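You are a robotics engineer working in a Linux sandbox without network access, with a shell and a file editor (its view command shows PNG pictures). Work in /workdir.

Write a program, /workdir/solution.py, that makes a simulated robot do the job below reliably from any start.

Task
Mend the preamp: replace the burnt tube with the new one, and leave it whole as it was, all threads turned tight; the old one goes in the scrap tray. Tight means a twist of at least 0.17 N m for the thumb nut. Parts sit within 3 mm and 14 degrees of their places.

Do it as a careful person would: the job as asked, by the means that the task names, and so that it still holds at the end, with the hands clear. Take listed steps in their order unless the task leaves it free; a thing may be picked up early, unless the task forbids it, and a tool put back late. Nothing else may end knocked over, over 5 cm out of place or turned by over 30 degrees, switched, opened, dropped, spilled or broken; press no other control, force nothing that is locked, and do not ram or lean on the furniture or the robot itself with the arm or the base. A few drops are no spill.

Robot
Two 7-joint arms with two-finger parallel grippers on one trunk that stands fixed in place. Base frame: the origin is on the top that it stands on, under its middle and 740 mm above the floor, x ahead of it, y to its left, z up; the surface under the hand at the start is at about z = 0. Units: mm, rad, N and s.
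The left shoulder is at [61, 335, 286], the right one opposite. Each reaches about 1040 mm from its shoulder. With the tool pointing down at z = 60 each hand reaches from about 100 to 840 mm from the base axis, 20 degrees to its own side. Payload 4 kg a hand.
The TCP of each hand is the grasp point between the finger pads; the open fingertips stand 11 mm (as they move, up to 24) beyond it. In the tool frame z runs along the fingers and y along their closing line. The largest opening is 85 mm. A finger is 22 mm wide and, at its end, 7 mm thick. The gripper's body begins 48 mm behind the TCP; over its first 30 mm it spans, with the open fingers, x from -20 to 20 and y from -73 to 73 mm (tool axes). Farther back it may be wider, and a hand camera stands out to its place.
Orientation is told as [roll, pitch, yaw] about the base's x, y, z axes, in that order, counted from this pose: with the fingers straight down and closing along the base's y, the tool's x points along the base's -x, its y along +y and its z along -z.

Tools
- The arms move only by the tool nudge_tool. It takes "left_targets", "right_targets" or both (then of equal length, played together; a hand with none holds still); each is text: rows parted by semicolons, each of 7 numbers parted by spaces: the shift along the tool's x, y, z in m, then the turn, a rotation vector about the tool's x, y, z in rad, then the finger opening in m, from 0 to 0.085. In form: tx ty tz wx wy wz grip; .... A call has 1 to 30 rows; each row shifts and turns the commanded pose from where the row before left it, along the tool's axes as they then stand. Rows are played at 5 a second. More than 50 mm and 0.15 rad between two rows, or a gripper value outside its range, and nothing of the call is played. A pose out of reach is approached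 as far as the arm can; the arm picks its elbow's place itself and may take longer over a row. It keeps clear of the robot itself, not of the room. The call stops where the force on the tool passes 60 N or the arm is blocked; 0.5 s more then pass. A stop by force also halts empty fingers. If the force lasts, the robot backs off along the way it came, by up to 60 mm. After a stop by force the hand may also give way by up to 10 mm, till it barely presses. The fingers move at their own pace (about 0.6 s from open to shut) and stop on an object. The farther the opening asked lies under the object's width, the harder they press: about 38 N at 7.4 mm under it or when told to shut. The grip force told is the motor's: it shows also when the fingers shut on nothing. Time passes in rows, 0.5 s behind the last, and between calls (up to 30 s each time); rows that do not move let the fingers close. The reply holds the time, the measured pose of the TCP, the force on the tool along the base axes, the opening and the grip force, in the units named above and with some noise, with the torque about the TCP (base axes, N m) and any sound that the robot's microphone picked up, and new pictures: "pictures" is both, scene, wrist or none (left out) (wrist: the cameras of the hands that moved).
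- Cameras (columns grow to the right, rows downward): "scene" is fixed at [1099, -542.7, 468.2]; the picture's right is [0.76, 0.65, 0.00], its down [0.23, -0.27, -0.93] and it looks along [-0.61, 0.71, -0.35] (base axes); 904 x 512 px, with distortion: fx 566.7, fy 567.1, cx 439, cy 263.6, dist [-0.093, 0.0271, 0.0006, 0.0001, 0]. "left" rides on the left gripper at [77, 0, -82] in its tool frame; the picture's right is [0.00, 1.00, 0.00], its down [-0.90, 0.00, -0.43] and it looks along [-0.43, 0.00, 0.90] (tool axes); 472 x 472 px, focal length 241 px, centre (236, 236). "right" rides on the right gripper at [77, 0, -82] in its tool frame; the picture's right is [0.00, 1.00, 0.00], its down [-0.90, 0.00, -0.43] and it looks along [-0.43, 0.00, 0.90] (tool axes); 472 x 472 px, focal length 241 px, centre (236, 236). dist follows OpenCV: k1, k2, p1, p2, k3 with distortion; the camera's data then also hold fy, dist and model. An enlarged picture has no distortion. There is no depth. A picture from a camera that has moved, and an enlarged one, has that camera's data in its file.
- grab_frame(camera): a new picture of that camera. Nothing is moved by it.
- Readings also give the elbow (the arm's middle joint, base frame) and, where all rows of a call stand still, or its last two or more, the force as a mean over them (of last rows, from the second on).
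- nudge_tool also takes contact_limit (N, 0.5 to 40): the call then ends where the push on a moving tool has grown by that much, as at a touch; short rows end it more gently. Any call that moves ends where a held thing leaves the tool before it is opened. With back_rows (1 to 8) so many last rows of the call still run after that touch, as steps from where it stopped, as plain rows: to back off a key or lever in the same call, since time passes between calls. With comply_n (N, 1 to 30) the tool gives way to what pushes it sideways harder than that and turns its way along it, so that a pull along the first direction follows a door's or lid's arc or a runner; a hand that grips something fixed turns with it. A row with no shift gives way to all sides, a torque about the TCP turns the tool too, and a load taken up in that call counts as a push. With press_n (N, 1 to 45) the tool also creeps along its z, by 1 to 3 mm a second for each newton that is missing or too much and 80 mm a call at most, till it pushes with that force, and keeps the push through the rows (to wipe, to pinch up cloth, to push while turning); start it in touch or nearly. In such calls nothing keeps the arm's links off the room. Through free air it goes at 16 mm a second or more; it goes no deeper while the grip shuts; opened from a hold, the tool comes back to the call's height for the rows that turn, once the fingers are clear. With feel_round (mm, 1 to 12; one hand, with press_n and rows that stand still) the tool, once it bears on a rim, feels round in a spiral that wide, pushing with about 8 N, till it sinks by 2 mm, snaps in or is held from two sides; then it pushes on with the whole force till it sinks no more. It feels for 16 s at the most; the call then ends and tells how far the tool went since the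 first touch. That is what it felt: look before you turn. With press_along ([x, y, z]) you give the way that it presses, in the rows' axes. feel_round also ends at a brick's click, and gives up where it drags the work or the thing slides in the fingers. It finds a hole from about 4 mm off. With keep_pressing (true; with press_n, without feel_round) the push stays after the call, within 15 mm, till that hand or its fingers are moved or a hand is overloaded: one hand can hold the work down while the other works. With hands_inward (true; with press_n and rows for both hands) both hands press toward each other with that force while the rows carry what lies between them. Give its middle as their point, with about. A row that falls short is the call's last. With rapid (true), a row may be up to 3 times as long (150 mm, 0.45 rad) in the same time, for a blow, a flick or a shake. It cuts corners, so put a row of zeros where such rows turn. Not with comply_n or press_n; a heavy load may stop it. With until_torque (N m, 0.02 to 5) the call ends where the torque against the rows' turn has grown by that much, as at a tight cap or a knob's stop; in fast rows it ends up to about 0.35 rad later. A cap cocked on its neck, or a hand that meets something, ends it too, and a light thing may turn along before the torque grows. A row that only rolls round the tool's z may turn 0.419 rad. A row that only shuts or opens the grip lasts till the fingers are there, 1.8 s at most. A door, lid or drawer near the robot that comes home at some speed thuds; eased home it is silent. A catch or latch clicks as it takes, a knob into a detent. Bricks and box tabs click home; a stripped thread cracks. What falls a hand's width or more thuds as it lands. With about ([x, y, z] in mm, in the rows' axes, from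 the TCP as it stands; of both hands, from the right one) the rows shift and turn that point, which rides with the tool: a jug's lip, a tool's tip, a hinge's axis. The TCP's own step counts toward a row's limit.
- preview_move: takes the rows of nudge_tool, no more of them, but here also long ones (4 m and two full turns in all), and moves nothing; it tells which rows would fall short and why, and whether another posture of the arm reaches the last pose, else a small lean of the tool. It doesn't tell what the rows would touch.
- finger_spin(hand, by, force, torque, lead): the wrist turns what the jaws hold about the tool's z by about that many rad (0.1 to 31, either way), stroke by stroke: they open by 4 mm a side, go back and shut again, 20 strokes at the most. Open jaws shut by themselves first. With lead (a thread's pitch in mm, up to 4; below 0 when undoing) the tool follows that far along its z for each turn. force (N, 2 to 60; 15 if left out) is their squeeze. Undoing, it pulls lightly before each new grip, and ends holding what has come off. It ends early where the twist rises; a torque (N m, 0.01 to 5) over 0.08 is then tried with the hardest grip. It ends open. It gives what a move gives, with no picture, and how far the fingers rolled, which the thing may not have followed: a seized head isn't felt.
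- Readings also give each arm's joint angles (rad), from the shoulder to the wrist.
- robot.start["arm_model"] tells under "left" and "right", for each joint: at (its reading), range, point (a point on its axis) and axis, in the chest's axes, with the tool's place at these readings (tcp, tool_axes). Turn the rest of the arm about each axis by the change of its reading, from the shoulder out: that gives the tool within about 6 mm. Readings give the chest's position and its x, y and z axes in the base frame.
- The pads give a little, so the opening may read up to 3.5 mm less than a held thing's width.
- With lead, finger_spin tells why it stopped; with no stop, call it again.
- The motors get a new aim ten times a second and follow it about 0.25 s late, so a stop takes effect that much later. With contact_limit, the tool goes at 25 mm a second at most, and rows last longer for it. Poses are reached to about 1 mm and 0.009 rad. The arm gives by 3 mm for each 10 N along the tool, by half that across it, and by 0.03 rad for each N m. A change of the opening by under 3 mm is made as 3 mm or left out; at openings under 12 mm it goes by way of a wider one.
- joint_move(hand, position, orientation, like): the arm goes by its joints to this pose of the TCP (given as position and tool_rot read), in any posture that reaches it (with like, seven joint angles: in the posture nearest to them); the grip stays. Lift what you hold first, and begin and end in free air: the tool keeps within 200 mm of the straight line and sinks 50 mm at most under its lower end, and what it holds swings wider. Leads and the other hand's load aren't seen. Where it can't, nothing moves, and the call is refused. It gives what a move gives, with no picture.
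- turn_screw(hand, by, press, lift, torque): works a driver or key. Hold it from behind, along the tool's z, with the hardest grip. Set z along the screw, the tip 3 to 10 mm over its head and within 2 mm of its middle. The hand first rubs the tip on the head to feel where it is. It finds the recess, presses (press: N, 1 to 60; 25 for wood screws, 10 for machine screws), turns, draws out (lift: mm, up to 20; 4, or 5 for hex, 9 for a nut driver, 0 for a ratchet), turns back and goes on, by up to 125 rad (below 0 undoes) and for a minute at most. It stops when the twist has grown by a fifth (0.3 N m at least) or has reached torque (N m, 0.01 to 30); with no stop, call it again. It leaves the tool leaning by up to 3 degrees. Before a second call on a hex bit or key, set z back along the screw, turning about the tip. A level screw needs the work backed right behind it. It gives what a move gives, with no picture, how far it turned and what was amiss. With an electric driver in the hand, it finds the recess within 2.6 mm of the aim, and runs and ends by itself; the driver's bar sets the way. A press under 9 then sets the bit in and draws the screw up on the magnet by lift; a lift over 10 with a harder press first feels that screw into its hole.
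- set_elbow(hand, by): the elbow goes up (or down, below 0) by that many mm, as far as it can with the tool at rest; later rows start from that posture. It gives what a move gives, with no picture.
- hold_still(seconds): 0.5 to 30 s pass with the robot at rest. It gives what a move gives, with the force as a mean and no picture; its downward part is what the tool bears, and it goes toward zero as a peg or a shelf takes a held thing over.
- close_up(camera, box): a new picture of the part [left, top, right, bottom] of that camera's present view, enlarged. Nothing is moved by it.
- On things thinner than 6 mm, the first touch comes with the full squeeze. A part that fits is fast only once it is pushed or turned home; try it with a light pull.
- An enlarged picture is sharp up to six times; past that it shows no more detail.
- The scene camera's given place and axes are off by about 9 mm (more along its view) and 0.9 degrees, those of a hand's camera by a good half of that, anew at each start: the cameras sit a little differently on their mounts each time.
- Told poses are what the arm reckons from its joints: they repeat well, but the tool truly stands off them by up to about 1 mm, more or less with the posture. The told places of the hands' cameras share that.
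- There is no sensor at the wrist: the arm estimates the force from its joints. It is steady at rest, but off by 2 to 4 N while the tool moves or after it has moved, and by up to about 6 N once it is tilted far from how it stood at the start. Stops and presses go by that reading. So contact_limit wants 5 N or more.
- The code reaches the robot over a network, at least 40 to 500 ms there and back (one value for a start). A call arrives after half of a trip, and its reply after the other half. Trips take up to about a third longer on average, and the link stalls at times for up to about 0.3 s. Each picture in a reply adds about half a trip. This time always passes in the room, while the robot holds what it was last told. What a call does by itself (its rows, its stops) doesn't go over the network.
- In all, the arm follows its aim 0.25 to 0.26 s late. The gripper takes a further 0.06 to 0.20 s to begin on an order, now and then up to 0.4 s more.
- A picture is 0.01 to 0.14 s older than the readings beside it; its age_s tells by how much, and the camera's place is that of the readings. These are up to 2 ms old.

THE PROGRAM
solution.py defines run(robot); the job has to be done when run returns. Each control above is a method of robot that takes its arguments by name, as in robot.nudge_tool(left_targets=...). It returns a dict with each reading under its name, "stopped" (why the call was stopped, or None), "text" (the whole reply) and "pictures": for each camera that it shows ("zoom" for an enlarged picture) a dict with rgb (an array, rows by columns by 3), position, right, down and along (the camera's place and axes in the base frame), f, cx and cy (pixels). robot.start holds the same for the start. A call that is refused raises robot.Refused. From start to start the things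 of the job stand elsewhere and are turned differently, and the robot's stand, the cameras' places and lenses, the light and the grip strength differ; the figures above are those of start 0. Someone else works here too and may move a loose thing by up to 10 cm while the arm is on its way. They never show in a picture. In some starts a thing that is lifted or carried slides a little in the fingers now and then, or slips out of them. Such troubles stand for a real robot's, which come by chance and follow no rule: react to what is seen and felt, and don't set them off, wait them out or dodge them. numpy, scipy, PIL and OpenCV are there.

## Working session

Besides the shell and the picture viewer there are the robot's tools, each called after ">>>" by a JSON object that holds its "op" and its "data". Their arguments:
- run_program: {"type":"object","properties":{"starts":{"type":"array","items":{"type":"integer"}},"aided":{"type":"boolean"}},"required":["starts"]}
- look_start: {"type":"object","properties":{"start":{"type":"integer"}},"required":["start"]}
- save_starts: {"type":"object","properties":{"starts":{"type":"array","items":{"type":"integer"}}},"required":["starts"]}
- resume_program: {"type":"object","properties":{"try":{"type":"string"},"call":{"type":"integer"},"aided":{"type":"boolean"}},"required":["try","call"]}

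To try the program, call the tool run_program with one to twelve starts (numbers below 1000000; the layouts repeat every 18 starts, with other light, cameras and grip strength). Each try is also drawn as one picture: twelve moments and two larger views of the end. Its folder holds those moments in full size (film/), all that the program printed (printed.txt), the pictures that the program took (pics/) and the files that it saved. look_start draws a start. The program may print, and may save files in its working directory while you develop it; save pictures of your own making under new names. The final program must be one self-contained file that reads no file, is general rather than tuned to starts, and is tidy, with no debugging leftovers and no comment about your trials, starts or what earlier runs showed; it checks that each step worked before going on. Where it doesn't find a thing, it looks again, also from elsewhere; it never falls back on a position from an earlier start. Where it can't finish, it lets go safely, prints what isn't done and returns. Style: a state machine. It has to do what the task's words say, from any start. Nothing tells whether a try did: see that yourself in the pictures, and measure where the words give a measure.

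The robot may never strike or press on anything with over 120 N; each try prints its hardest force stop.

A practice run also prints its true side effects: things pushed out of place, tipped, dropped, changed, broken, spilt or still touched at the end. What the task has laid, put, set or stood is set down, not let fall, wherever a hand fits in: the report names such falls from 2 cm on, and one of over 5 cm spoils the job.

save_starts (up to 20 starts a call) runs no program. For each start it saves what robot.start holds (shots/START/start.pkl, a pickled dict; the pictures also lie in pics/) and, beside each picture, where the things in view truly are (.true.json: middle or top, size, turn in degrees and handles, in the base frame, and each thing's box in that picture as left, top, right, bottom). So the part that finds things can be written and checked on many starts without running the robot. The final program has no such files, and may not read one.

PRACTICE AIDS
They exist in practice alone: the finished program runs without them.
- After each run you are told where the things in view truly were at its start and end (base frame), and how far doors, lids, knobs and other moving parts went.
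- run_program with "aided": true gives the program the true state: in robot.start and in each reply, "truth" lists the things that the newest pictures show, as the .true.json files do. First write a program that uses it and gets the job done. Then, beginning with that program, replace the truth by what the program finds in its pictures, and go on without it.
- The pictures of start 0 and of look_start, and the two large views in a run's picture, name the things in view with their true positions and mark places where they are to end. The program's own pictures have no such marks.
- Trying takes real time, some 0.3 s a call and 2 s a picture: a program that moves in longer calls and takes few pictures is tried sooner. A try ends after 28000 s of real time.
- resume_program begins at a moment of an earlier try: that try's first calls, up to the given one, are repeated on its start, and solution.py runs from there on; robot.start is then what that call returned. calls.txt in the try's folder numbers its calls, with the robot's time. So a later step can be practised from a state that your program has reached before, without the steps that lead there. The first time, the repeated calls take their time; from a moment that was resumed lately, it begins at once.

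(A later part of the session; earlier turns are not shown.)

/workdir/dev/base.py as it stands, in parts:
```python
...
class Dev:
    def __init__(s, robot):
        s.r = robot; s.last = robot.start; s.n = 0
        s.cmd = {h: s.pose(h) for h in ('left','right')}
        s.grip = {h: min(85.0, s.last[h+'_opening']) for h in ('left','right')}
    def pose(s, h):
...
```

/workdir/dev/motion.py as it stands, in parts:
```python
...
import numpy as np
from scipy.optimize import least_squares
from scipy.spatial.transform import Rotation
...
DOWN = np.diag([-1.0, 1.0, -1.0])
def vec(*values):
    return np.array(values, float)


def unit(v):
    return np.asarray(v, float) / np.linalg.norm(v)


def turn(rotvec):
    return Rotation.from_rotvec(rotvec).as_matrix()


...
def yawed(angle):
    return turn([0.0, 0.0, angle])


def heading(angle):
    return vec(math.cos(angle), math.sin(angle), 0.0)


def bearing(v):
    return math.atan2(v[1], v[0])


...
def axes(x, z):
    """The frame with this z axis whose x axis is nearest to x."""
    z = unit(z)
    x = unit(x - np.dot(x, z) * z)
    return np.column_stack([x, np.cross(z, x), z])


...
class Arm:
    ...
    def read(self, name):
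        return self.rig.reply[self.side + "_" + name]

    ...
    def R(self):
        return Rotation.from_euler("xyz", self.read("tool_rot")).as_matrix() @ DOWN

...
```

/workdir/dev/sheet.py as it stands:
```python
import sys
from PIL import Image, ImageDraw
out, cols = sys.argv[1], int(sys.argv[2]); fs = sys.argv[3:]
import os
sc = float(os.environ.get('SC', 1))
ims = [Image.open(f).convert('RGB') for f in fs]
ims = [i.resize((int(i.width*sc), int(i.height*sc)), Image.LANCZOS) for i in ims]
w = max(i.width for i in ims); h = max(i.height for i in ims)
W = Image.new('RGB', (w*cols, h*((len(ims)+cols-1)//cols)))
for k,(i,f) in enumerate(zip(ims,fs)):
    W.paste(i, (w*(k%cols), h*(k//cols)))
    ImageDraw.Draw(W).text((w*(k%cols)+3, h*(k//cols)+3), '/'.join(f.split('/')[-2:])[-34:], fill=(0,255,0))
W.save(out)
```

View /tmp/a.png

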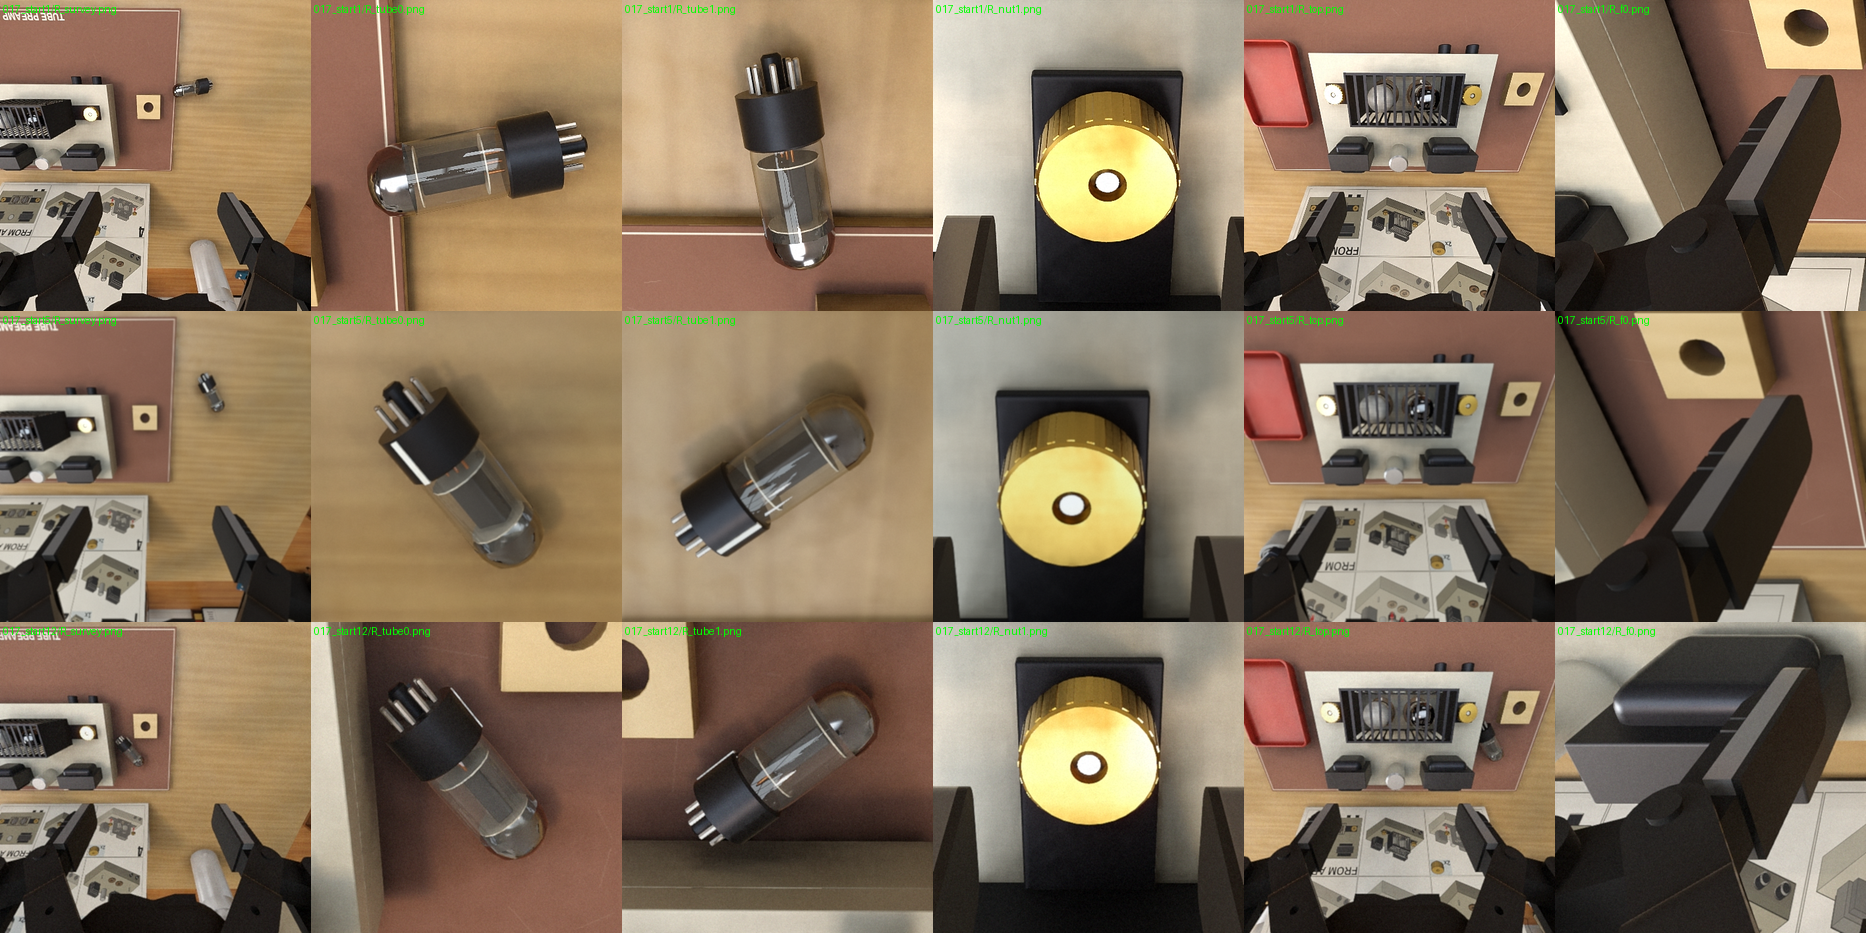

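```bash
cd /workdir/dev; cat > /tmp/q.py <<'E'
exec(open('/workdir/dev/motion.py').read())
import pickle, json, glob
np.set_printoptions(precision=2, suppress=True, linewidth=170)
for s in range(18):
    d=pickle.load(open('/workdir/shots/%d/start.pkl'%s,'rb'))
    out=[]
    for h in('left','right'):
        c=d['pictures'][h]; p=np.array(d[h+'_position']); R=Rotation.from_euler('xyz',d[h+'_tool_rot']).as_matrix()@DOWN
        out.append('%s %s f%.1f'%(R.T@(c['position']-p), R.T@c['along'], c['f']))
    T=json.load(open(glob.glob('/workdir/shots/%d/pics/*scene*.true.json'%s)[0]))
    T=T if isinstance(T,list) else T.get('things',T)
    z={t['name']:(t.get('centre') or t.get('top')) for t in T}
    print(s,*out, z.get('tube cage'), d['left_position'], d['right_position'])
print(d['pictures']['left'].keys()); print([ {k:v for k,v in t.items() if k!='box'} for t in T])
E
python3 /tmp/q.py
```

```text
0 [ 76.9   0.7 -80.2] [-0.43 -0.    0.9 ] f241.4 [ 76.6  -0.1 -81.5] [-0.43 -0.    0.9 ] f241.4 [555.0, 10.0, 106.0] [350.9, 135.8, 412.6] [439.0, -135.7, 331.5]
1 [ 77.68  -0.4  -80.02] [-0.43  0.    0.9 ] f241.4 [ 77.06  -0.05 -81.55] [-0.43  0.    0.9 ] f241.4 [555.0, 60.0, 106.0] [342.3, 156.4, 434.7] [367.8, -80.2, 372.8]
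2 [ 77.84  -0.62 -79.65] [-0.43  0.    0.9 ] f241.4 [ 77.04   0.15 -81.75] [-0.43 -0.    0.9 ] f241.4 [555.0, 10.0, 106.0] [412.0, 203.1, 352.4] [438.9, -137.3, 333.1]
3 [ 76.24   0.74 -79.95] [-0.43 -0.    0.9 ] f241.4 [ 76.44  -0.14 -81.65] [-0.43 -0.    0.9 ] f241.4 [555.0, 10.0, 106.0] [338.4, 162.9, 411.3] [432.1, -157.5, 353.5]
4 [ 76.6   0.9 -79.6] [-0.43 -0.    0.9 ] f241.4 [ 76.74   0.26 -81.75] [-0.43 -0.    0.9 ] f241.4 [555.0, -40.0, 106.0] [435.0, 147.9, 359.0] [392.6, -240.1, 388.8]
5 [ 77.1  -0.8 -80. ] [-0.43  0.    0.9 ] f241.4 [ 77.04  -0.1  -81.55] [-0.43  0.    0.9 ] f241.4 [456.0, 46.0, 106.0] [324.3, 191.2, 424.5] [353.2, -130.0, 412.7]
6 [ 76.66  -0.9  -79.55] [-0.43 -0.    0.9 ] f241.4 [ 77.15  -0.06 -81.57] [-0.43 -0.    0.9 ] f241.4 [555.0, 60.0, 106.0] [414.5, 198.5, 352.9] [358.3, -113.5, 434.3]
7 [ 77.3  -0.7 -79.7] [-0.43 -0.    0.9 ] f241.4 [ 77.5   -0.12 -81.5 ] [-0.43  0.    0.9 ] f241.4 [555.0, 110.0, 106.0] [308.0, 215.7, 421.9] [374.1, -45.3, 404.6]
8 [ 76.34  -0.96 -79.95] [-0.43  0.    0.9 ] f241.4 [ 77.2   -0.66 -81.6 ] [-0.43  0.    0.9 ] f241.4 [505.0, 60.0, 106.0] [472.8, 268.4, 355.6] [498.8, -335.2, 355.5]
9 [ 76.3    0.51 -80.3 ] [-0.43  0.    0.9 ] f241.4 [ 76.64  -0.05 -81.85] [-0.43  0.    0.9 ] f241.4 [505.0, 10.0, 106.0] [408.5, 212.1, 360.9] [422.6, -181.7, 355.2]
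10 [ 76.7   -0.45 -80.1 ] [-0.43 -0.    0.9 ] f241.4 [ 77.14  -0.26 -81.65] [-0.43 -0.    0.9 ] f241.4 [456.0, 46.0, 106.0] [334.3, 172.3, 364.7] [365.9, -87.4, 354.7]
11 [ 76.9  -0.6 -79.6] [-0.43  0.    0.9 ] f241.4 [ 77.34   0.15 -81.65] [-0.43  0.    0.9 ] f241.4 [456.0, 46.0, 106.0] [421.6, 183.1, 367.2] [366.7, -86.7, 341.1]
12 [ 76.8   0.7 -79.8] [-0.43 -0.    0.9 ] f241.4 [ 76.54  -0.1  -81.65] [-0.43 -0.    0.9 ] f241.4 [505.0, 60.0, 106.0] [307.3, 216.9, 408.7] [373.6, -335.1, 390.5]
13 [ 77.2   0.7 -80. ] [-0.43 -0.    0.9 ] f241.4 [ 76.9   0.1 -81.8] [-0.43 -0.    0.9 ] f241.4 [505.0, 60.0, 106.0] [334.1, 172.5, 400.7] [373.5, -335.2, 390.2]
14 [ 77.9   0.  -79.8] [-0.43 -0.    0.9 ] f241.4 [ 77.     0.35 -81.7 ] [-0.43  0.    0.9 ] f241.4 [555.0, 10.0, 106.0] [330.5, 179.8, 426.8] [414.2, -201.4, 343.0]
15 [ 78.5  -0.2 -79.6] [-0.43  0.    0.9 ] f241.4 [ 76.94   0.5  -81.75] [-0.43  0.    0.9 ] f241.4 [505.0, 10.0, 106.0] [356.2, 121.7, 384.5] [357.9, -117.0, 384.1]
16 [ 76.8    0.75 -80.3 ] [-0.43 -0.    0.9 ] f241.4 [ 76.44  -0.06 -81.75] [-0.43 -0.    0.9 ] f241.4 [555.0, 10.0, 106.0] [349.3, 139.6, 382.5] [359.8, -108.8, 424.1]
17 [ 76.7  -0.9 -79.8] [-0.43 -0.    0.9 ] f241.4 [ 77.56  -0.76 -81.34] [-0.43  0.    0.9 ] f241.4 [456.0, 46.0, 106.0] [400.4, 226.0, 382.9] [364.9, -92.2, 362.7]
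dict_keys(['position', 'right', 'down', 'along', 'f', 'cx', 'cy', 'age_s', 'rgb'])
[{'name': 'tube cage', 'centre': [456.0, 46.0, 106.0], 'size': [216.0, 50.0, 86.0], 'yaw': 135.0, 'tilt': 0, 'foot_top_z': [63.0, 149.0]}, {'name': 'tube', 'centre': [474.0, 28.0, 96.0], 'size': [31.0, 31.0, 83.0], 'yaw': 135.0, 'tilt': 0, 'foot_top_z': [54.0, 138.0]}, {'name': 'tube', 'centre': [686.0, -161.0, 15.0], 'size': [31.0, 31.0, 83.0], 'yaw': -46.0, 'tilt': 92, 'foot_top_z': [-8.0, 38.0]}, {'name': 'thumb nut', 'centre': [523.0, -21.0, 73.0], 'size': [25.0, 25.0, 15.0], 'yaw': 135.0, 'tilt': 0, 'foot_top_z': [66.0, 81.0]}, {'name': 'thumb nut', 'centre': [390.0, 112.0, 73.0], 'size': [25.0, 25.0, 15.0], 'yaw': 135.0, 'tilt': 0, 'foot_top_z': [66.0, 81.0]}, {'name': 'burnt tube', 'centre': [438.0, 64.0, 96.0], 'size': [31.0, 31.0, 83.0], 'yaw': 135.0, 'tilt': 0, 'foot_top_z': [54.0, 138.0]}, {'name': 'scrap tray', 'top': [308.0, 202.0, 13.0], 'size': [92.0, 122.0], 'yaw': 135.0}, {'name': 'preamp leaflet', 'centre': [234.0, -162.0, 133.0], 'size': [420.0, 193.0, 265.0], 'yaw': 135.0, 'tilt': 0, 'foot_top_z': [0.0, 265.0]}, {'name': 'tube preamp', 'centre': [436.0, 26.0, 61.0], 'size': [250.0, 184.0, 104.0], 'yaw': 135.0, 'tilt': 0, 'foot_top_z': [9.0, 113.0]}, {'name': 'scrap tray', 'centre': [308.0, 202.0, 20.0], 'size': [100.0, 130.0, 22.0], 'yaw': 135.0, 'tilt': 0, 'foot_top_z': [9.0, 31.0]}, {'name': 'brown work board', 'centre': [453.0, 57.0, 13.0], 'size': [540.0, 340.0, 25.0], 'yaw': 135.0, 'tilt': 0, 'foot_top_z': [0.0, 25.0]}]
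```

```bash
cd /workdir/dev; cat > /tmp/q.py <<'E'
exec(open('/workdir/dev/motion.py').read())
import pickle, json, glob
np.set_printoptions(precision=2, suppress=True, linewidth=170)
for s in (0,5):
  for n in 'R_survey R_tube_full R_amp R_top R_nut1 R_f0 L_far L_tray L_top L_nut0'.split():
    c=pickle.load(open('/workdir/runs/017_start%d/%s.pkl'%(s,n),'rb')); d=c['last']; h=c['cam']
    p=np.array(d[h+'_position']); R=Rotation.from_euler('xyz',d[h+'_tool_rot']).as_matrix()@DOWN
    print(s,n,R.T@(c['position']-p), 100*R.T@c['along'],100*R.T@c['right'], c['f'],c['cx'],c['cy'],c['rgb'].shape,c.get('age_s'))
print(c['position'],c['right'],d['left_tool_rot'])
for s in (0,1,5,12):
    c=pickle.load(open('/workdir/runs/017_start%d/R_top.pkl'%s,'rb'))
    print([(t['name'],t.get('centre'),t['yaw']) for t in c['truth'] if t['name'] in('tube preamp','tube cage','thumb nut')])
E
python3 /tmp/q.py
```

```text
0 R_survey [ 77.08  -0.32 -81.81] [-42.82   0.05  90.37] [ -0.1  100.    -0.11] 241.4 236.0 236.0 (472, 472, 3) 0.131
0 R_tube_full [ 77.24   0.18 -81.85] [-42.97   0.08  90.3 ] [ -0.11 100.    -0.14] 241.4 236.0 236.0 (472, 472, 3) 0.107
0 R_amp [ 76.9   -0.17 -82.2 ] [-42.99   0.13  90.29] [  0.06 100.    -0.11] 241.4 236.0 236.0 (472, 472, 3) 0.116
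0 R_top [ 77.16  -0.09 -81.63] [-43.02   0.09  90.27] [ -0.09 100.    -0.13] 241.4 236.0 236.0 (472, 472, 3) 0.132
0 R_nut1 [ 76.8    0.13 -81.8 ] [-42.93  -0.1   90.32] [ -0.07 100.     0.07] 1251.9 238.6 119.3 (472, 472, 3) 0.11
0 R_f0 [ 77.14   0.08 -82.25] [-42.92   0.1   90.32] [ -0.09 100.    -0.14] 670.1 655.2 -38.9 (472, 472, 3) 0.127
0 L_far [ 77.12  -0.9  -80.2 ] [-43.03   0.01  90.28] [ -0.06 100.01  -0.04] 241.4 236.0 236.0 (472, 472, 3) 0.131
0 L_tray [ 76.84  -0.85 -80.25] [-42.95   0.11  90.31] [  0.01 100.    -0.12] 241.4 236.0 236.0 (472, 472, 3) 0.114
0 L_top [ 76.84  -0.53 -79.85] [-42.97   0.07  90.3 ] [  0.05 100.    -0.06] 241.4 236.0 236.0 (472, 472, 3) 0.139
0 L_nut0 [ 77.35  -0.17 -80.25] [-43.12   0.09  90.23] [ -0.06 100.    -0.12] 1582.2 236.0 370.4 (472, 472, 3) 0.116
5 R_survey [ 76.7   -0.04 -82.05] [-42.92  -0.11  90.33] [ -0.05 100.     0.09] 241.4 236.0 236.0 (472, 472, 3) 0.127
5 R_tube_full [ 76.7   -0.48 -81.55] [-42.95   0.01  90.31] [  0.14 100.01   0.06] 241.4 236.0 236.0 (472, 472, 3) 0.138
5 R_amp [ 76.72   0.47 -81.8 ] [-43.13   0.05  90.22] [  0.14 100.     0.  ] 241.4 236.0 236.0 (472, 472, 3) 0.134
5 R_top [ 76.76  -0.21 -81.67] [-43.    -0.09  90.28] [  0.04 100.     0.11] 241.4 236.0 236.0 (472, 472, 3) 0.139
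5 R_nut1 [ 76.79   0.12 -81.7 ] [-43.16   0.    90.2 ] [  0.14 100.01   0.06] 1251.9 238.6 119.3 (472, 472, 3) 0.137
5 R_f0 [ 76.63  -0.55 -81.35] [-42.94   0.02  90.31] [  0.15 100.     0.06] 670.1 655.2 -38.9 (472, 472, 3) 0.122
5 L_far [ 76.89   0.34 -80.19] [-43.14  -0.05  90.22] [ 0.14 99.99  0.12] 241.4 236.0 236.0 (472, 472, 3) 0.14
5 L_tray [ 76.21   0.29 -80.05] [-42.99  -0.04  90.29] [  0.06 100.01   0.07] 241.4 236.0 236.0 (472, 472, 3) 0.113
5 L_top [ 76.56   0.05 -80.25] [-42.87   0.1   90.35] [  0.14 100.    -0.05] 241.4 236.0 236.0 (472, 472, 3) 0.124
5 L_nut0 [ 76.24  -0.53 -80.1 ] [-42.97   0.11  90.3 ] [  0.14 100.01  -0.07] 1604.5 239.3 372.3 (472, 472, 3) 0.119
[351.6 178.6 280.1] [0.87 0.49 0.  ] [0.0, 0.0, -1.056]
[('tube cage', [555.0, 10.0, 106.0], 90.0), ('thumb nut', [555.0, -84.0, 73.0], 90.0), ('thumb nut', [555.0, 104.0, 73.0], 90.0), ('tube preamp', [527.0, 10.0, 61.0], 90.0)]
[('tube cage', [555.0, 60.0, 106.0], 90.0), ('thumb nut', [555.0, -34.0, 73.0], 90.0), ('thumb nut', [555.0, 154.0, 73.0], 90.0), ('tube preamp', [527.0, 60.0, 61.0], 90.0)]
[('tube cage', [456.0, 46.0, 106.0], 135.0), ('thumb nut', [523.0, -21.0, 73.0], 135.0), ('thumb nut', [390.0, 112.0, 73.0], 135.0), ('tube preamp', [436.0, 26.0, 61.0], 135.0)]
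[('tube cage', [505.0, 60.0, 106.0], 90.0), ('thumb nut', [505.0, -34.0, 73.0], 90.0), ('thumb nut', [505.0, 154.0, 73.0], 90.0), ('tube preamp', [477.0, 60.0, 61.0], 90.0)]
```

```bash
cd /workdir; python3 - <<'E'
from PIL import Image
import glob
ims=[]
for f in ['runs/017_start0/film.png']:
    print(Image.open(f).size)
print(sorted(glob.glob('runs/017_start0/film/*')))
E
cat runs/017_start0/calls.txt | head -8; ls runs/017_start0/pics | head; cat runs/017_start0/pics/$(ls runs/017_start0/pics | grep json | head -1)
```

```text
(1280, 1000)
['runs/017_start0/film/00_0s.png', 'runs/017_start0/film/01_6s.png', 'runs/017_start0/film/02_6s.png', 'runs/017_start0/film/03_11s.png', 'runs/017_start0/film/04_18s.png', 'runs/017_start0/film/05_18s.png', 'runs/017_start0/film/06_24s.png', 'runs/017_start0/film/07_24s.png', 'runs/017_start0/film/08_30s.png', 'runs/017_start0/film/09_38s.png', 'runs/017_start0/film/10_38s.png', 'runs/017_start0/film/11_42s.png']
1 5.6 s nudge_tool
2 5.7 s grab_frame
3 10.8 s nudge_tool
4 12.4 s nudge_tool
5 12.5 s grab_frame
6 14.5 s nudge_tool
7 14.6 s grab_frame
8 14.7 s close_up
000_left.json
000_left.png
000_right.json
000_right.png
000_scene.json
000_scene.png
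003_left.json
003_left.png
007_right.json
007_right.png
{"position": [274.0, 136.5, 492.8], "right": [0.0004, 1.0, -0.0012], "down": [0.9027, 0.0002, 0.4303], "along": [0.4303, -0.0011, -0.9027], "f": 241.4, "cx": 236.0, "cy": 236.0, "age_s": 0.134}
```

```bash
cd /workdir/dev; cat > vision.py <<'E'


# ---------------------------------------------------------------- pictures and edge fitting

CAMERA_AT = vec(77.0, 0.0, -82.0)
CAMERA_AXES = axes(vec(0.0, 1.0, 0.0), vec(-0.4305, 0.0, 0.9026))
BRIGHT, DARK, ANY = np.full(3, 3 ** -0.5), np.full(3, -3 ** -0.5), np.zeros(3)


class Frame:
    """A place and three axes."""

    def __init__(self, p, R):
        self.p, self.R = np.asarray(p, float), R

    def __call__(self, *point):
        return self.p + self.R @ vec(*point)

    def out(self, points):
        return self.p + np.asarray(points, float) @ self.R.T

    def into(self, points):
        return (np.asarray(points, float) - self.p) @ self.R

    def moved(self, shift, spin=(0.0, 0.0, 0.0)):
        return Frame(self(*shift), self.R @ turn(spin))

    @property
    def yaw(self):
        return bearing(self.R[:, 0])


def level(x, y, z, yaw):
    return Frame(vec(x, y, z), yawed(yaw))


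class Box:
    def __init__(self, frame, low, high):
        self.frame, self.low, self.high = frame, vec(*low), vec(*high)

    def distance(self, points):
        """Signed distance of points from the box."""
        local = self.frame.into(points)
        gap = np.maximum(self.low - local, local - self.high)
        return np.linalg.norm(np.maximum(gap, 0), axis=-1) + np.minimum(gap.max(axis=-1), 0)

    def hides(self, eye, points, margin=0.0):
        """Which points lie behind the box as seen from the eye."""
        start = self.frame.into(eye)
        ray = self.frame.into(points) - start + 1e-9
        a, b = (self.low - margin - start) / ray, (self.high + margin - start) / ray
        enter, leave = np.minimum(a, b).max(axis=-1), np.maximum(a, b).min(axis=-1)
        return (enter < leave) & (enter < 1) & (leave > 0)


def finger_length(opening):
    """How far the fingertips stand beyond the TCP."""
    return float(np.interp(opening, [0, 25, 50, 70, 85], [24.0, 23.5, 20.5, 16.0, 11.0]))


def gripper_boxes(tool, opening):
    half, tip = opening / 2, finger_length(opening)
    boxes = [Box(tool, (-38, -45, -310), (38, 45, -75))]
    for near, far, width, back, front in ((half, half + 9, 11.5, tip - 40, tip),
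                                          (half, half + 20, 14, tip - 55, tip - 30),
                                          (0, 52 + half / 2, 20, -80, tip - 52)):
        boxes += [Box(tool, (-width, near, back), (width, far, front)),
                  Box(tool, (-width, -far, back), (width, -near, front))]
    return boxes


class View:
    """A hand camera's picture, placed by the tool's pose and the camera's mount."""

    def __init__(self, picture, tool, opening, mount):
        self.image = picture["rgb"].astype(np.float32)
        self.f, self.centre = picture["f"], vec(picture["cx"], picture["cy"]) - 0.5
        self.tool, self.gripper = tool, gripper_boxes(tool, opening)
        self.place(mount)

    def place(self, mount):
        self.camera = Frame(self.tool(*(CAMERA_AT + mount[:3])),
                            self.tool.R @ turn(mount[3:]) @ CAMERA_AXES)
        self.eye = self.camera.p

    def project(self, points):
        local = self.camera.into(points)
        return self.centre + self.f * local[..., :2] / np.maximum(local[..., 2:], 1.0)

    def scale(self, point):
        """Pixels for each millimetre at a point."""
        return self.f / max(self.camera.into(point)[2], 1.0)

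    def on_level(self, pixel, z):
        ray = self.camera.R @ np.append((pixel - self.centre) / self.f, 1.0)
        return self.eye + ray * (z - self.eye[2]) / ray[2]

    def shows(self, points, boxes=(), margin=1.5):
        pixels = self.project(points)
        seen = ((pixels > 2) & (pixels < vec(*self.image.shape[1::-1]) - 3)).all(axis=-1)
        for box in self.gripper + list(boxes):
            seen &= ~box.hides(self.eye, points, margin)
        return seen

    def blurred(self, sigma):
        return cv2.GaussianBlur(self.image, (0, 0), sigma)

    def colours(self, points, sigma=0.7):
        return sample(self.blurred(sigma), self.project(points))


def sample(image, pixels):
    """Interpolated values of an image at an array of (column, row) places."""
    flat = pixels.reshape(-1, 2)
    planes = [map_coordinates(plane, flat.T[::-1], order=1, mode="nearest")
              for plane in np.moveaxis(np.atleast_3d(image), 2, 0)]
    return np.stack(planes, axis=-1).reshape(pixels.shape[:-1] + (-1,))


class Edges:
    """Model edge points, each with a direction along the edge and one toward its inner side."""

    def __init__(self, points, along, inward, contrast, seen=True):
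        self.points = points
        self.along, self.inward, self.contrast = (np.broadcast_to(a, points.shape)
                                                  for a in (along, inward, contrast))
        self.seen = np.broadcast_to(seen, len(points)).copy()

    @staticmethod
    def joined(*parts):
        return Edges(*(np.concatenate([getattr(part, name) for part in parts])
                       for name in ("points", "along", "inward", "contrast", "seen")))

    def behind(self, view, boxes, margin=1.5):
        self.seen &= view.shows(self.points, boxes, margin)
        return self

    def normals(self, view):
        """Their places in a picture, and the unit normals that point to the inner side there."""
        pixels = view.project(self.points)
        along = view.project(self.points + 0.1 * self.along) - pixels
        normals = along[:, ::-1] * vec(-1, 1) / (np.linalg.norm(along, axis=1, keepdims=True) + 1e-9)
        side = ((view.project(self.points + 0.1 * self.inward) - pixels) * normals).sum(axis=1)
        return pixels, normals * np.where(side < 0, -1, 1)[:, None]


def segment(a, b, inner, contrast, count, seen=True):
    share = (np.arange(count)[:, None] + 1) / (count + 1)
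    return Edges(a + share * (b - a), unit(b - a), unit(inner - (a + b) / 2), contrast, seen)


def ring(frame, radius, height, contrast, count=40):
    """A circle round a frame's z axis."""
    angle = np.arange(count) * 2 * math.pi / count
    radial = np.outer(np.cos(angle), frame.R[:, 0]) + np.outer(np.sin(angle), frame.R[:, 1])
    return Edges(frame(0, 0, height) + radius * radial, np.cross(frame.R[:, 2], radial), -radial, contrast)


def rim(view, frame, radius, height, end, contrast, count=40):
    """The part of a cylinder's upper (end=1) or lower (-1) rim that lies on its silhouette."""
    edges = ring(frame, radius, height, contrast, count)
    sight = edges.points - view.eye
    wall_seen = (sight * edges.inward).sum(axis=1) > 0
    face_seen = end * (sight @ frame.R[:, 2]) < 0
    edges.seen &= wall_seen != face_seen
    edges.inward = edges.inward - end * frame.R[:, 2]
    return edges


def flanks(view, frame, radius, low, high, contrast, count=8):
    """The two straight sides of a cylinder's silhouette."""
    eye = frame.into(view.eye)
    spread = math.acos(min(radius / math.hypot(*eye[:2]), 1.0))
    parts = []
    for angle in (bearing(eye) - spread, bearing(eye) + spread):
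        x, y, _ = radius * heading(angle)
        parts.append(segment(frame(x, y, low), frame(x, y, high), frame(0, 0, (low + high) / 2), contrast, count))
    return Edges.joined(*parts)


def silhouette(view, box, contrast, pitch=10.0):
    """The edges of a box that part a seen face from an unseen one."""
    eye, corners = box.frame.into(view.eye), (box.low, box.high)
    middle = box.frame.out((box.low + box.high) / 2)
    facing = (eye < box.low, eye > box.high)
    parts = []
    for k, i, j in ((0, 1, 2), (1, 2, 0), (2, 0, 1)):
        for s, t in ((0, 0), (0, 1), (1, 0), (1, 1)):
            ends = np.array(corners)
            ends[:, i], ends[:, j] = corners[s][i], corners[t][j]
            count = max(1, round((box.high[k] - box.low[k]) / pitch))
            parts.append(segment(*box.frame.out(ends), middle, contrast, count, facing[s][i] != facing[t][j]))
    return Edges.joined(*parts)


def edge_offsets(view, edges, reach):
    """For each model point: its pixel, its normal, the way to the best edge on it, and that edge's step."""
    pixels, normals = edges.normals(view)
    reach = max(reach * view.scale(edges.points.mean(axis=0)), 2.0)
    pace = max(reach / 12, 0.35)
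    sigma = max(pace, view.f / 1100, 0.6)
    offsets = np.arange(-math.ceil(reach / pace) - 2, math.ceil(reach / pace) + 3) * pace
    lines = pixels[:, None] + offsets[:, None] * normals[:, None]
    image, aside = view.blurred(sigma), 2 * sigma * normals[:, None, ::-1] * vec(-1, 1)
    profile = sum(sample(image, lines + k * aside) for k in (-1, 0, 1)) / 3
    slope = np.gradient(profile, axis=1) / pace * 2.5 * math.hypot(sigma, 0.8)
    step = np.where(edges.contrast.any(axis=1)[:, None], (slope * edges.contrast[:, None]).sum(axis=2),
                    np.linalg.norm(slope, axis=2))
    peak = (step[:, 1:-1] >= step[:, :-2]) & (step[:, 1:-1] > step[:, 2:])
    merit = peak * np.sqrt(np.clip(step[:, 1:-1], 0, None)) * np.exp(-(offsets[1:-1] / reach) ** 2)
    best, rows = merit.argmax(axis=1) + 1, np.arange(len(pixels))
    before, top, after = (step[rows, best + k] for k in (-1, 0, 1))
    fine = np.clip(0.5 * (after - before) / np.maximum(2 * top - before - after, 1e-6), -0.5, 0.5)
    seen = edges.seen & view.shows(edges.points)
    return pixels, normals, offsets[best] + fine * pace, top * (merit.max(axis=1) > 0), seen, reach


def fit(views, outline, guess, spread, reaches, least_step=10.0):
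    """Draws a model's outline onto the pictures' edges; gives its parameters and the share that fits."""
    guess, spread = np.array(guess, float), np.array(spread, float)
    state, share = np.zeros(len(guess)), 0.0
    for reach in reaches:
        slopes, misses, weights, bands = [], [], [], []
        for view in views:
            edges = outline(guess + state * spread, view)
            pixels, normals, miss, step, seen, band = edge_offsets(view, edges, reach)
            columns = [((view.project(outline(guess + (state + nudge) * spread, view).points) - pixels)
                        * normals).sum(axis=1) / 1e-3 for nudge in np.eye(len(guess)) * 1e-3]
            slopes.append(np.column_stack(columns)[seen])
            misses.append(miss[seen])
            weights.append(np.clip(step[seen] / least_step - 0.5, 0, 1))
            bands.append(np.full(seen.sum(), band))
        slopes, misses, weights, bands = map(np.concatenate, (slopes, misses, weights, bands))
        if len(misses) < 12:
            return guess, 0.0
        change = np.zeros(len(guess))
        for width in (1.0, 0.6, 0.4, 0.3, 0.3):
            left = misses - slopes @ change
            trust = weights / (1 + (left / (width * bands)) ** 2) ** 2 / (0.5 * bands) ** 2
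            change = np.linalg.solve(slopes.T @ (trust[:, None] * slopes) + np.eye(len(guess)),
                                     slopes.T @ (trust * misses) - state)
        state += change
        share = float(np.mean(weights * (abs(misses - slopes @ change) < 0.5 * bands)))
    return guess + state * spread, share
E
sed -i 's/from scipy.optimize import least_squares/from scipy.ndimage import map_coordinates/' motion.py
cat > lab.py <<'E'
import pickle, json, glob, os, time, sys
for _f in ('motion.py','vision.py','things.py'):
    if os.path.exists('/workdir/dev/'+_f): exec(compile(open('/workdir/dev/'+_f).read(),_f,'exec'))
np.set_printoptions(precision=2, suppress=True, linewidth=190)
def tool_of(d,h): return Frame(d[h+'_position'], Rotation.from_euler('xyz',d[h+'_tool_rot']).as_matrix()@DOWN)
def load(path, mount=np.zeros(6), by_camera=False):
    c=pickle.load(open(path if path.startswith('/') else '/workdir/runs/'+path+'.pkl','rb')); d=c['last']; h=c['cam']
    tool=tool_of(d,h)
    if by_camera:
        R=axes(np.array(c['right']),np.array(c['along']))@CAMERA_AXES.T; tool=Frame(np.array(c['position'])-R@CAMERA_AT,R)
    v=View(c,tool,d[h+'_opening'],mount); v.truth=c.get('truth'); v.name=path; return v
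def shot(s,h):
    d=pickle.load(open('/workdir/shots/%d/start.pkl'%s,'rb')); return View(d['pictures'][h],tool_of(d,h),d[h+'_opening'],np.zeros(6))
def shot_truth(s):
    T=json.load(open(glob.glob('/workdir/shots/%d/pics/*scene*.true.json'%s)[0])); return T if isinstance(T,list) else T.get('things',T)
def amp_truth(T):
    c=[t for t in T if t['name']=='tube preamp'][0]; y=math.radians(c['yaw']-90); p=vec(*c['centre'])+28*heading(y); return level(p[0],p[1],0,y)
def draw(view, edges=None, up=2, reach=None, pts=None):
    im=cv2.resize(view.image.astype(np.uint8)[:,:,::-1],None,fx=up,fy=up,interpolation=cv2.INTER_CUBIC).copy()
    P=lambda q:(int((q[0]+.5)*up*16-8),int((q[1]+.5)*up*16-8))
    if edges is not None:
        px,n,miss,step,seen,band=edge_offsets(view,edges,reach or 0.5)
        for q,nn,m,s,ok in zip(px,n,miss,step,seen):
            if not ok: continue
            good=s>8 and abs(m)<0.5*band
            cv2.circle(im,P(q),20,(0,255,0) if good else (255,0,255),-1,cv2.LINE_AA,4)
    if pts is not None:
        for q in view.project(np.atleast_2d(pts)): cv2.drawMarker(im,(P(q)[0]//16,P(q)[1]//16),(255,255,0),cv2.MARKER_CROSS,9)
    return im
def sheet(ims,cols,out='/tmp/a.png'):
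    h=max(i.shape[0] for i in ims); w=max(i.shape[1] for i in ims)
    W=np.zeros((h*((len(ims)+cols-1)//cols),w*cols,3),np.uint8)
    for k,i in enumerate(ims): W[h*(k//cols):h*(k//cols)+i.shape[0], w*(k%cols):w*(k%cols)+i.shape[1]]=i
    cv2.imwrite(out,W)
E
cat > t1.py <<'E'
exec(open('/workdir/dev/lab.py').read())
def boxes(F,d):
    return Box(F,(d[0],-d[2],9),(d[1],d[2],63)), Box(F,(-d[3],-d[4],66),(d[3],d[4],149)), [Box(F,(-105,s*75-38,63),(-50,s*75+38,113)) for s in(-1,1)]
D0=vec(-113,37,125,25,55)
s=0
vs=[load('017_start%d/%s'%(s,n)) for n in 'R_survey R_amp R_top R_tube_full'.split()]
F=amp_truth(vs[2].truth)
def outline(q,v):
    v.place(q[:6]); ch,cg,tr=boxes(F,q[6:])
    return Edges.joined(silhouette(v,ch,BRIGHT).behind(v,[cg]+tr), silhouette(v,cg,DARK), *[ring(F.moved((0,k*94,0)),12.3,81,BRIGHT,16).behind(v,[cg]) for k in(-1,1)])
q,sh=fit(vs,outline,np.r_[np.zeros(6),D0],[4,4,4,.01,.01,.01,5,5,5,3,5],[15,10,6,4,2,1,1])
print(q[:3],np.degrees(q[3:6]),q[6:],sh)
sheet([draw(v,outline(q,v)) for v in vs],2)
E
time python3 t1.py
```

```text
[-6.11  3.9  12.65] [-0.01 -0.13  0.01] [-119.49   34.73  124.55   24.84   54.6 ] 0.6653001146993951
real	0m1.484s
user	0m1.504s
sys	0m0.089s
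```

View /tmp/a.png

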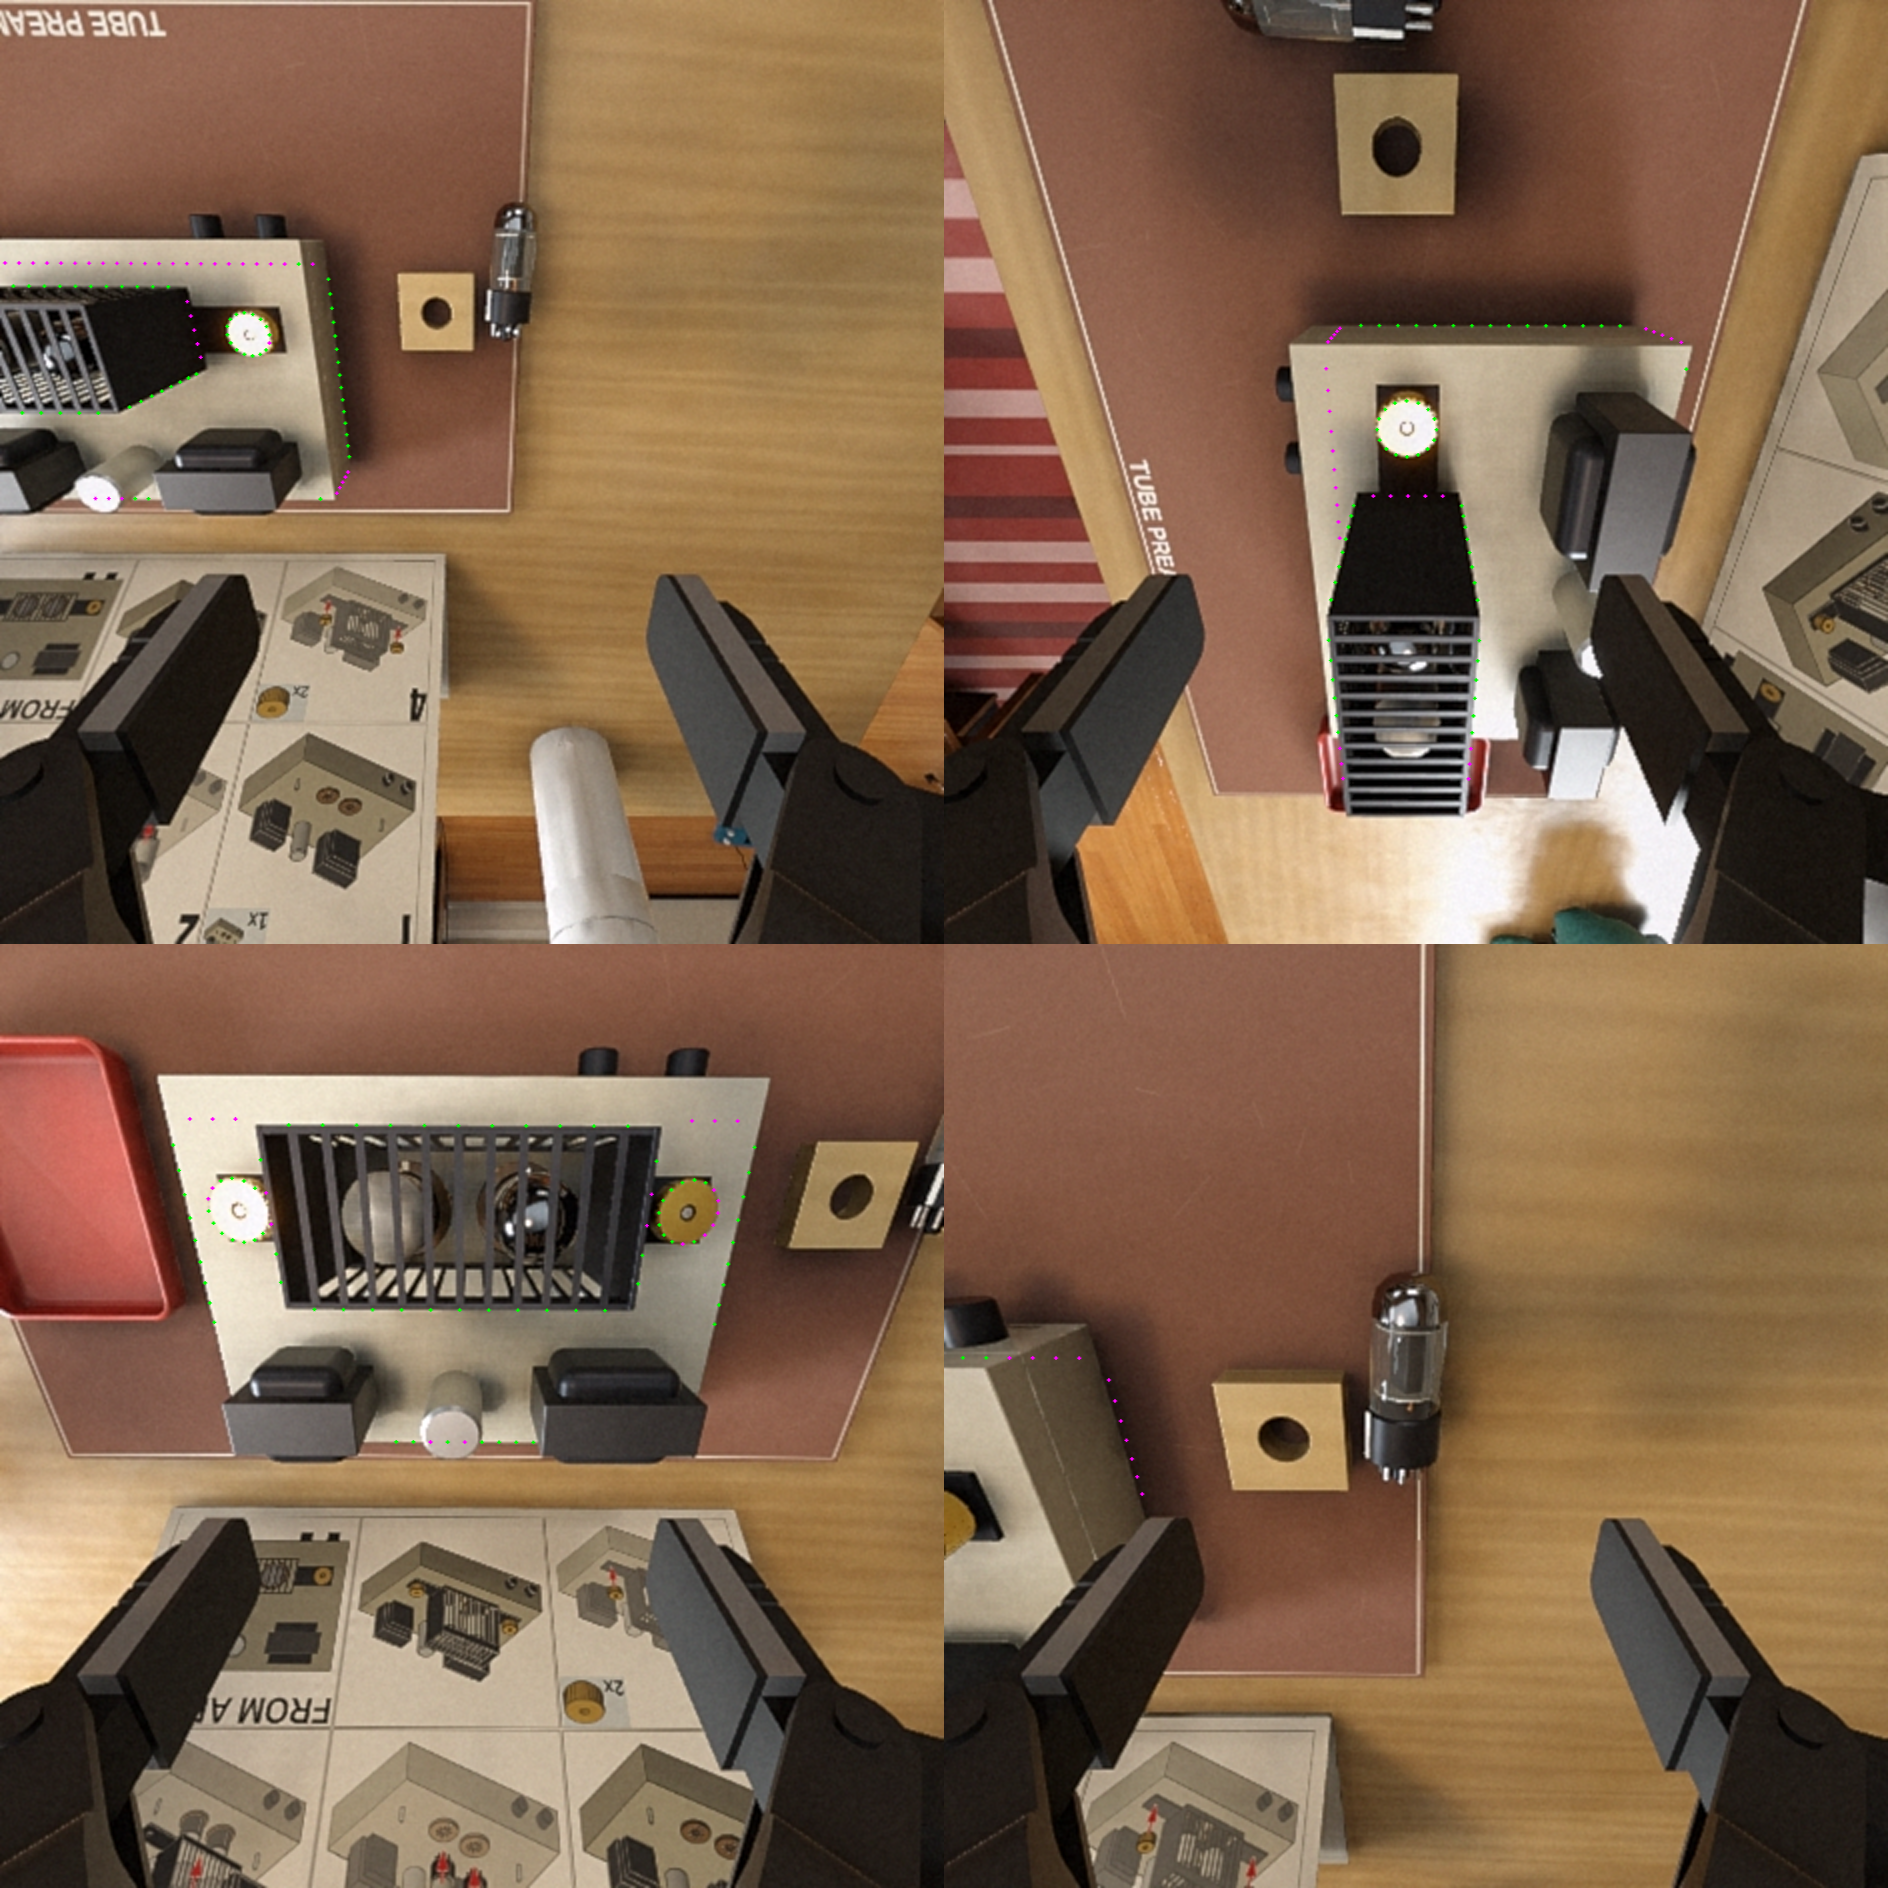

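```bash
cd /workdir/dev; cat > t1.py <<'E'
exec(open('/workdir/dev/lab.py').read())
def boxes(F,d):
    return Box(F,(d[0],-d[2],9),(d[1],d[2],d[5])), Box(F,(-d[3],-d[4],66),(d[3],d[4],d[6])), [Box(F,(-118,s*75-42,63),(-62,s*75+42,113)) for s in(-1,1)]
D0=vec(-120,50,125,25,55,63,149)
for byc in (0,1):
 for s in (0,1,5,12):
  for names in ('R_survey R_amp R_top','L_far L_tray L_top'):
    vs=[load('017_start%d/%s'%(s,n),by_camera=byc) for n in names.split()]
    F=amp_truth(vs[2].truth)
    def outline(q,v):
        v.place(q[:6]); ch,cg,tr=boxes(F,q[6:])
        return Edges.joined(silhouette(v,ch,BRIGHT).behind(v,[cg]+tr), silhouette(v,cg,DARK), *[ring(F.moved((0,k*94,0)),12.3,81,BRIGHT,16).behind(v,[cg]) for k in(-1,1)])
    q,sh=fit(vs,outline,np.r_[np.zeros(6),D0],[6,6,8,.01,.01,.01,2,2,2,2,2,.1,1],[15,10,6,4,2,1,1])
    print(byc,s,names[0],CAMERA_AXES.T@q[:3],np.degrees(q[3:6]),q[6:],'%.2f'%sh)
E
python3 t1.py; cd ..; SC=0.5 python3 dev/sheet.py /tmp/a.png 3 $(for s in 0 4 5 7 8 12; do ls shots/$s/pics/*scene.png; done)
```

```text
0 0 R [ 3.91  0.3  14.14] [-0.01 -0.07  0.02] [-119.43   49.86  124.59   24.82   54.55   63.01  149.17] 0.86
0 0 L [-3.67  4.97 -9.05] [-0.57 -0.16  0.  ] [-120.38   49.86  124.21   24.94   54.75   63.    149.34] 0.76
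0 1 R [-2.39 -3.02  2.21] [ 0.38  0.04 -0.13] [-119.71   50.06  124.62   24.76   55.14   63.01  149.4 ] 0.86
0 1 L [-0.47  1.43 -1.74] [ 0.42 -0.41  0.4 ] [-120.3    49.66  124.47   24.96   54.75   63.01  148.75] 0.86
0 5 R [ 5.4  -2.84  9.25] [0.48 0.52 0.22] [-118.71   50.25  123.87   24.37   54.81   63.01  148.94] 0.79
0 5 L [-2.02  0.05 -0.45] [-0.56  0.31 -0.  ] [-120.11   49.75  124.85   24.9    54.75   63.01  148.91] 0.71
0 12 R [0.41 2.67 1.65] [-0.05  0.01  0.02] [-120.17   49.66  124.44   24.65   54.02   63.01  148.96] 0.87
0 12 L [ 3.86  3.22 -9.86] [-0.12  0.21 -0.51] [-120.44   49.86  125.03   24.86   55.21   63.    148.99] 0.87
1 0 R [ 3.72  0.01 14.19] [ 0.02 -0.22 -0.1 ] [-119.5    49.7   124.35   24.8    54.37   63.01  149.05] 0.86
1 0 L [ -3.27   5.88 -11.07] [-0.58 -0.17  0.01] [-120.43   49.94  124.27   24.98   54.82   63.    149.23] 0.78
1 1 R [-3.34 -3.47  1.56] [ 0.17 -0.12 -0.16] [-120.03   49.92  124.76   24.81   54.75   63.01  149.38] 0.87
1 1 L [-0.73  1.95 -3.9 ] [ 0.47 -0.32  0.38] [-120.28   49.82  124.41   24.96   54.75   63.01  148.74] 0.87
1 5 R [ 4.48 -2.86  8.36] [0.41 0.43 0.18] [-119.05   50.23  122.99   24.41   53.89   63.    149.19] 0.80
1 5 L [-1.82  0.56 -1.74] [-0.48  0.29 -0.07] [-119.73   49.73  124.69   24.87   54.67   63.    148.83] 0.74
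1 12 R [1.39 3.52 2.11] [ 0.17  0.15 -0.08] [-119.44   49.99  124.21   24.56   54.19   63.01  149.01] 0.86
1 12 L [  4.82   4.28 -10.26] [-0.07  0.21 -0.53] [-120.09   49.76  124.27   24.77   54.67   63.01  148.76] 0.88
```

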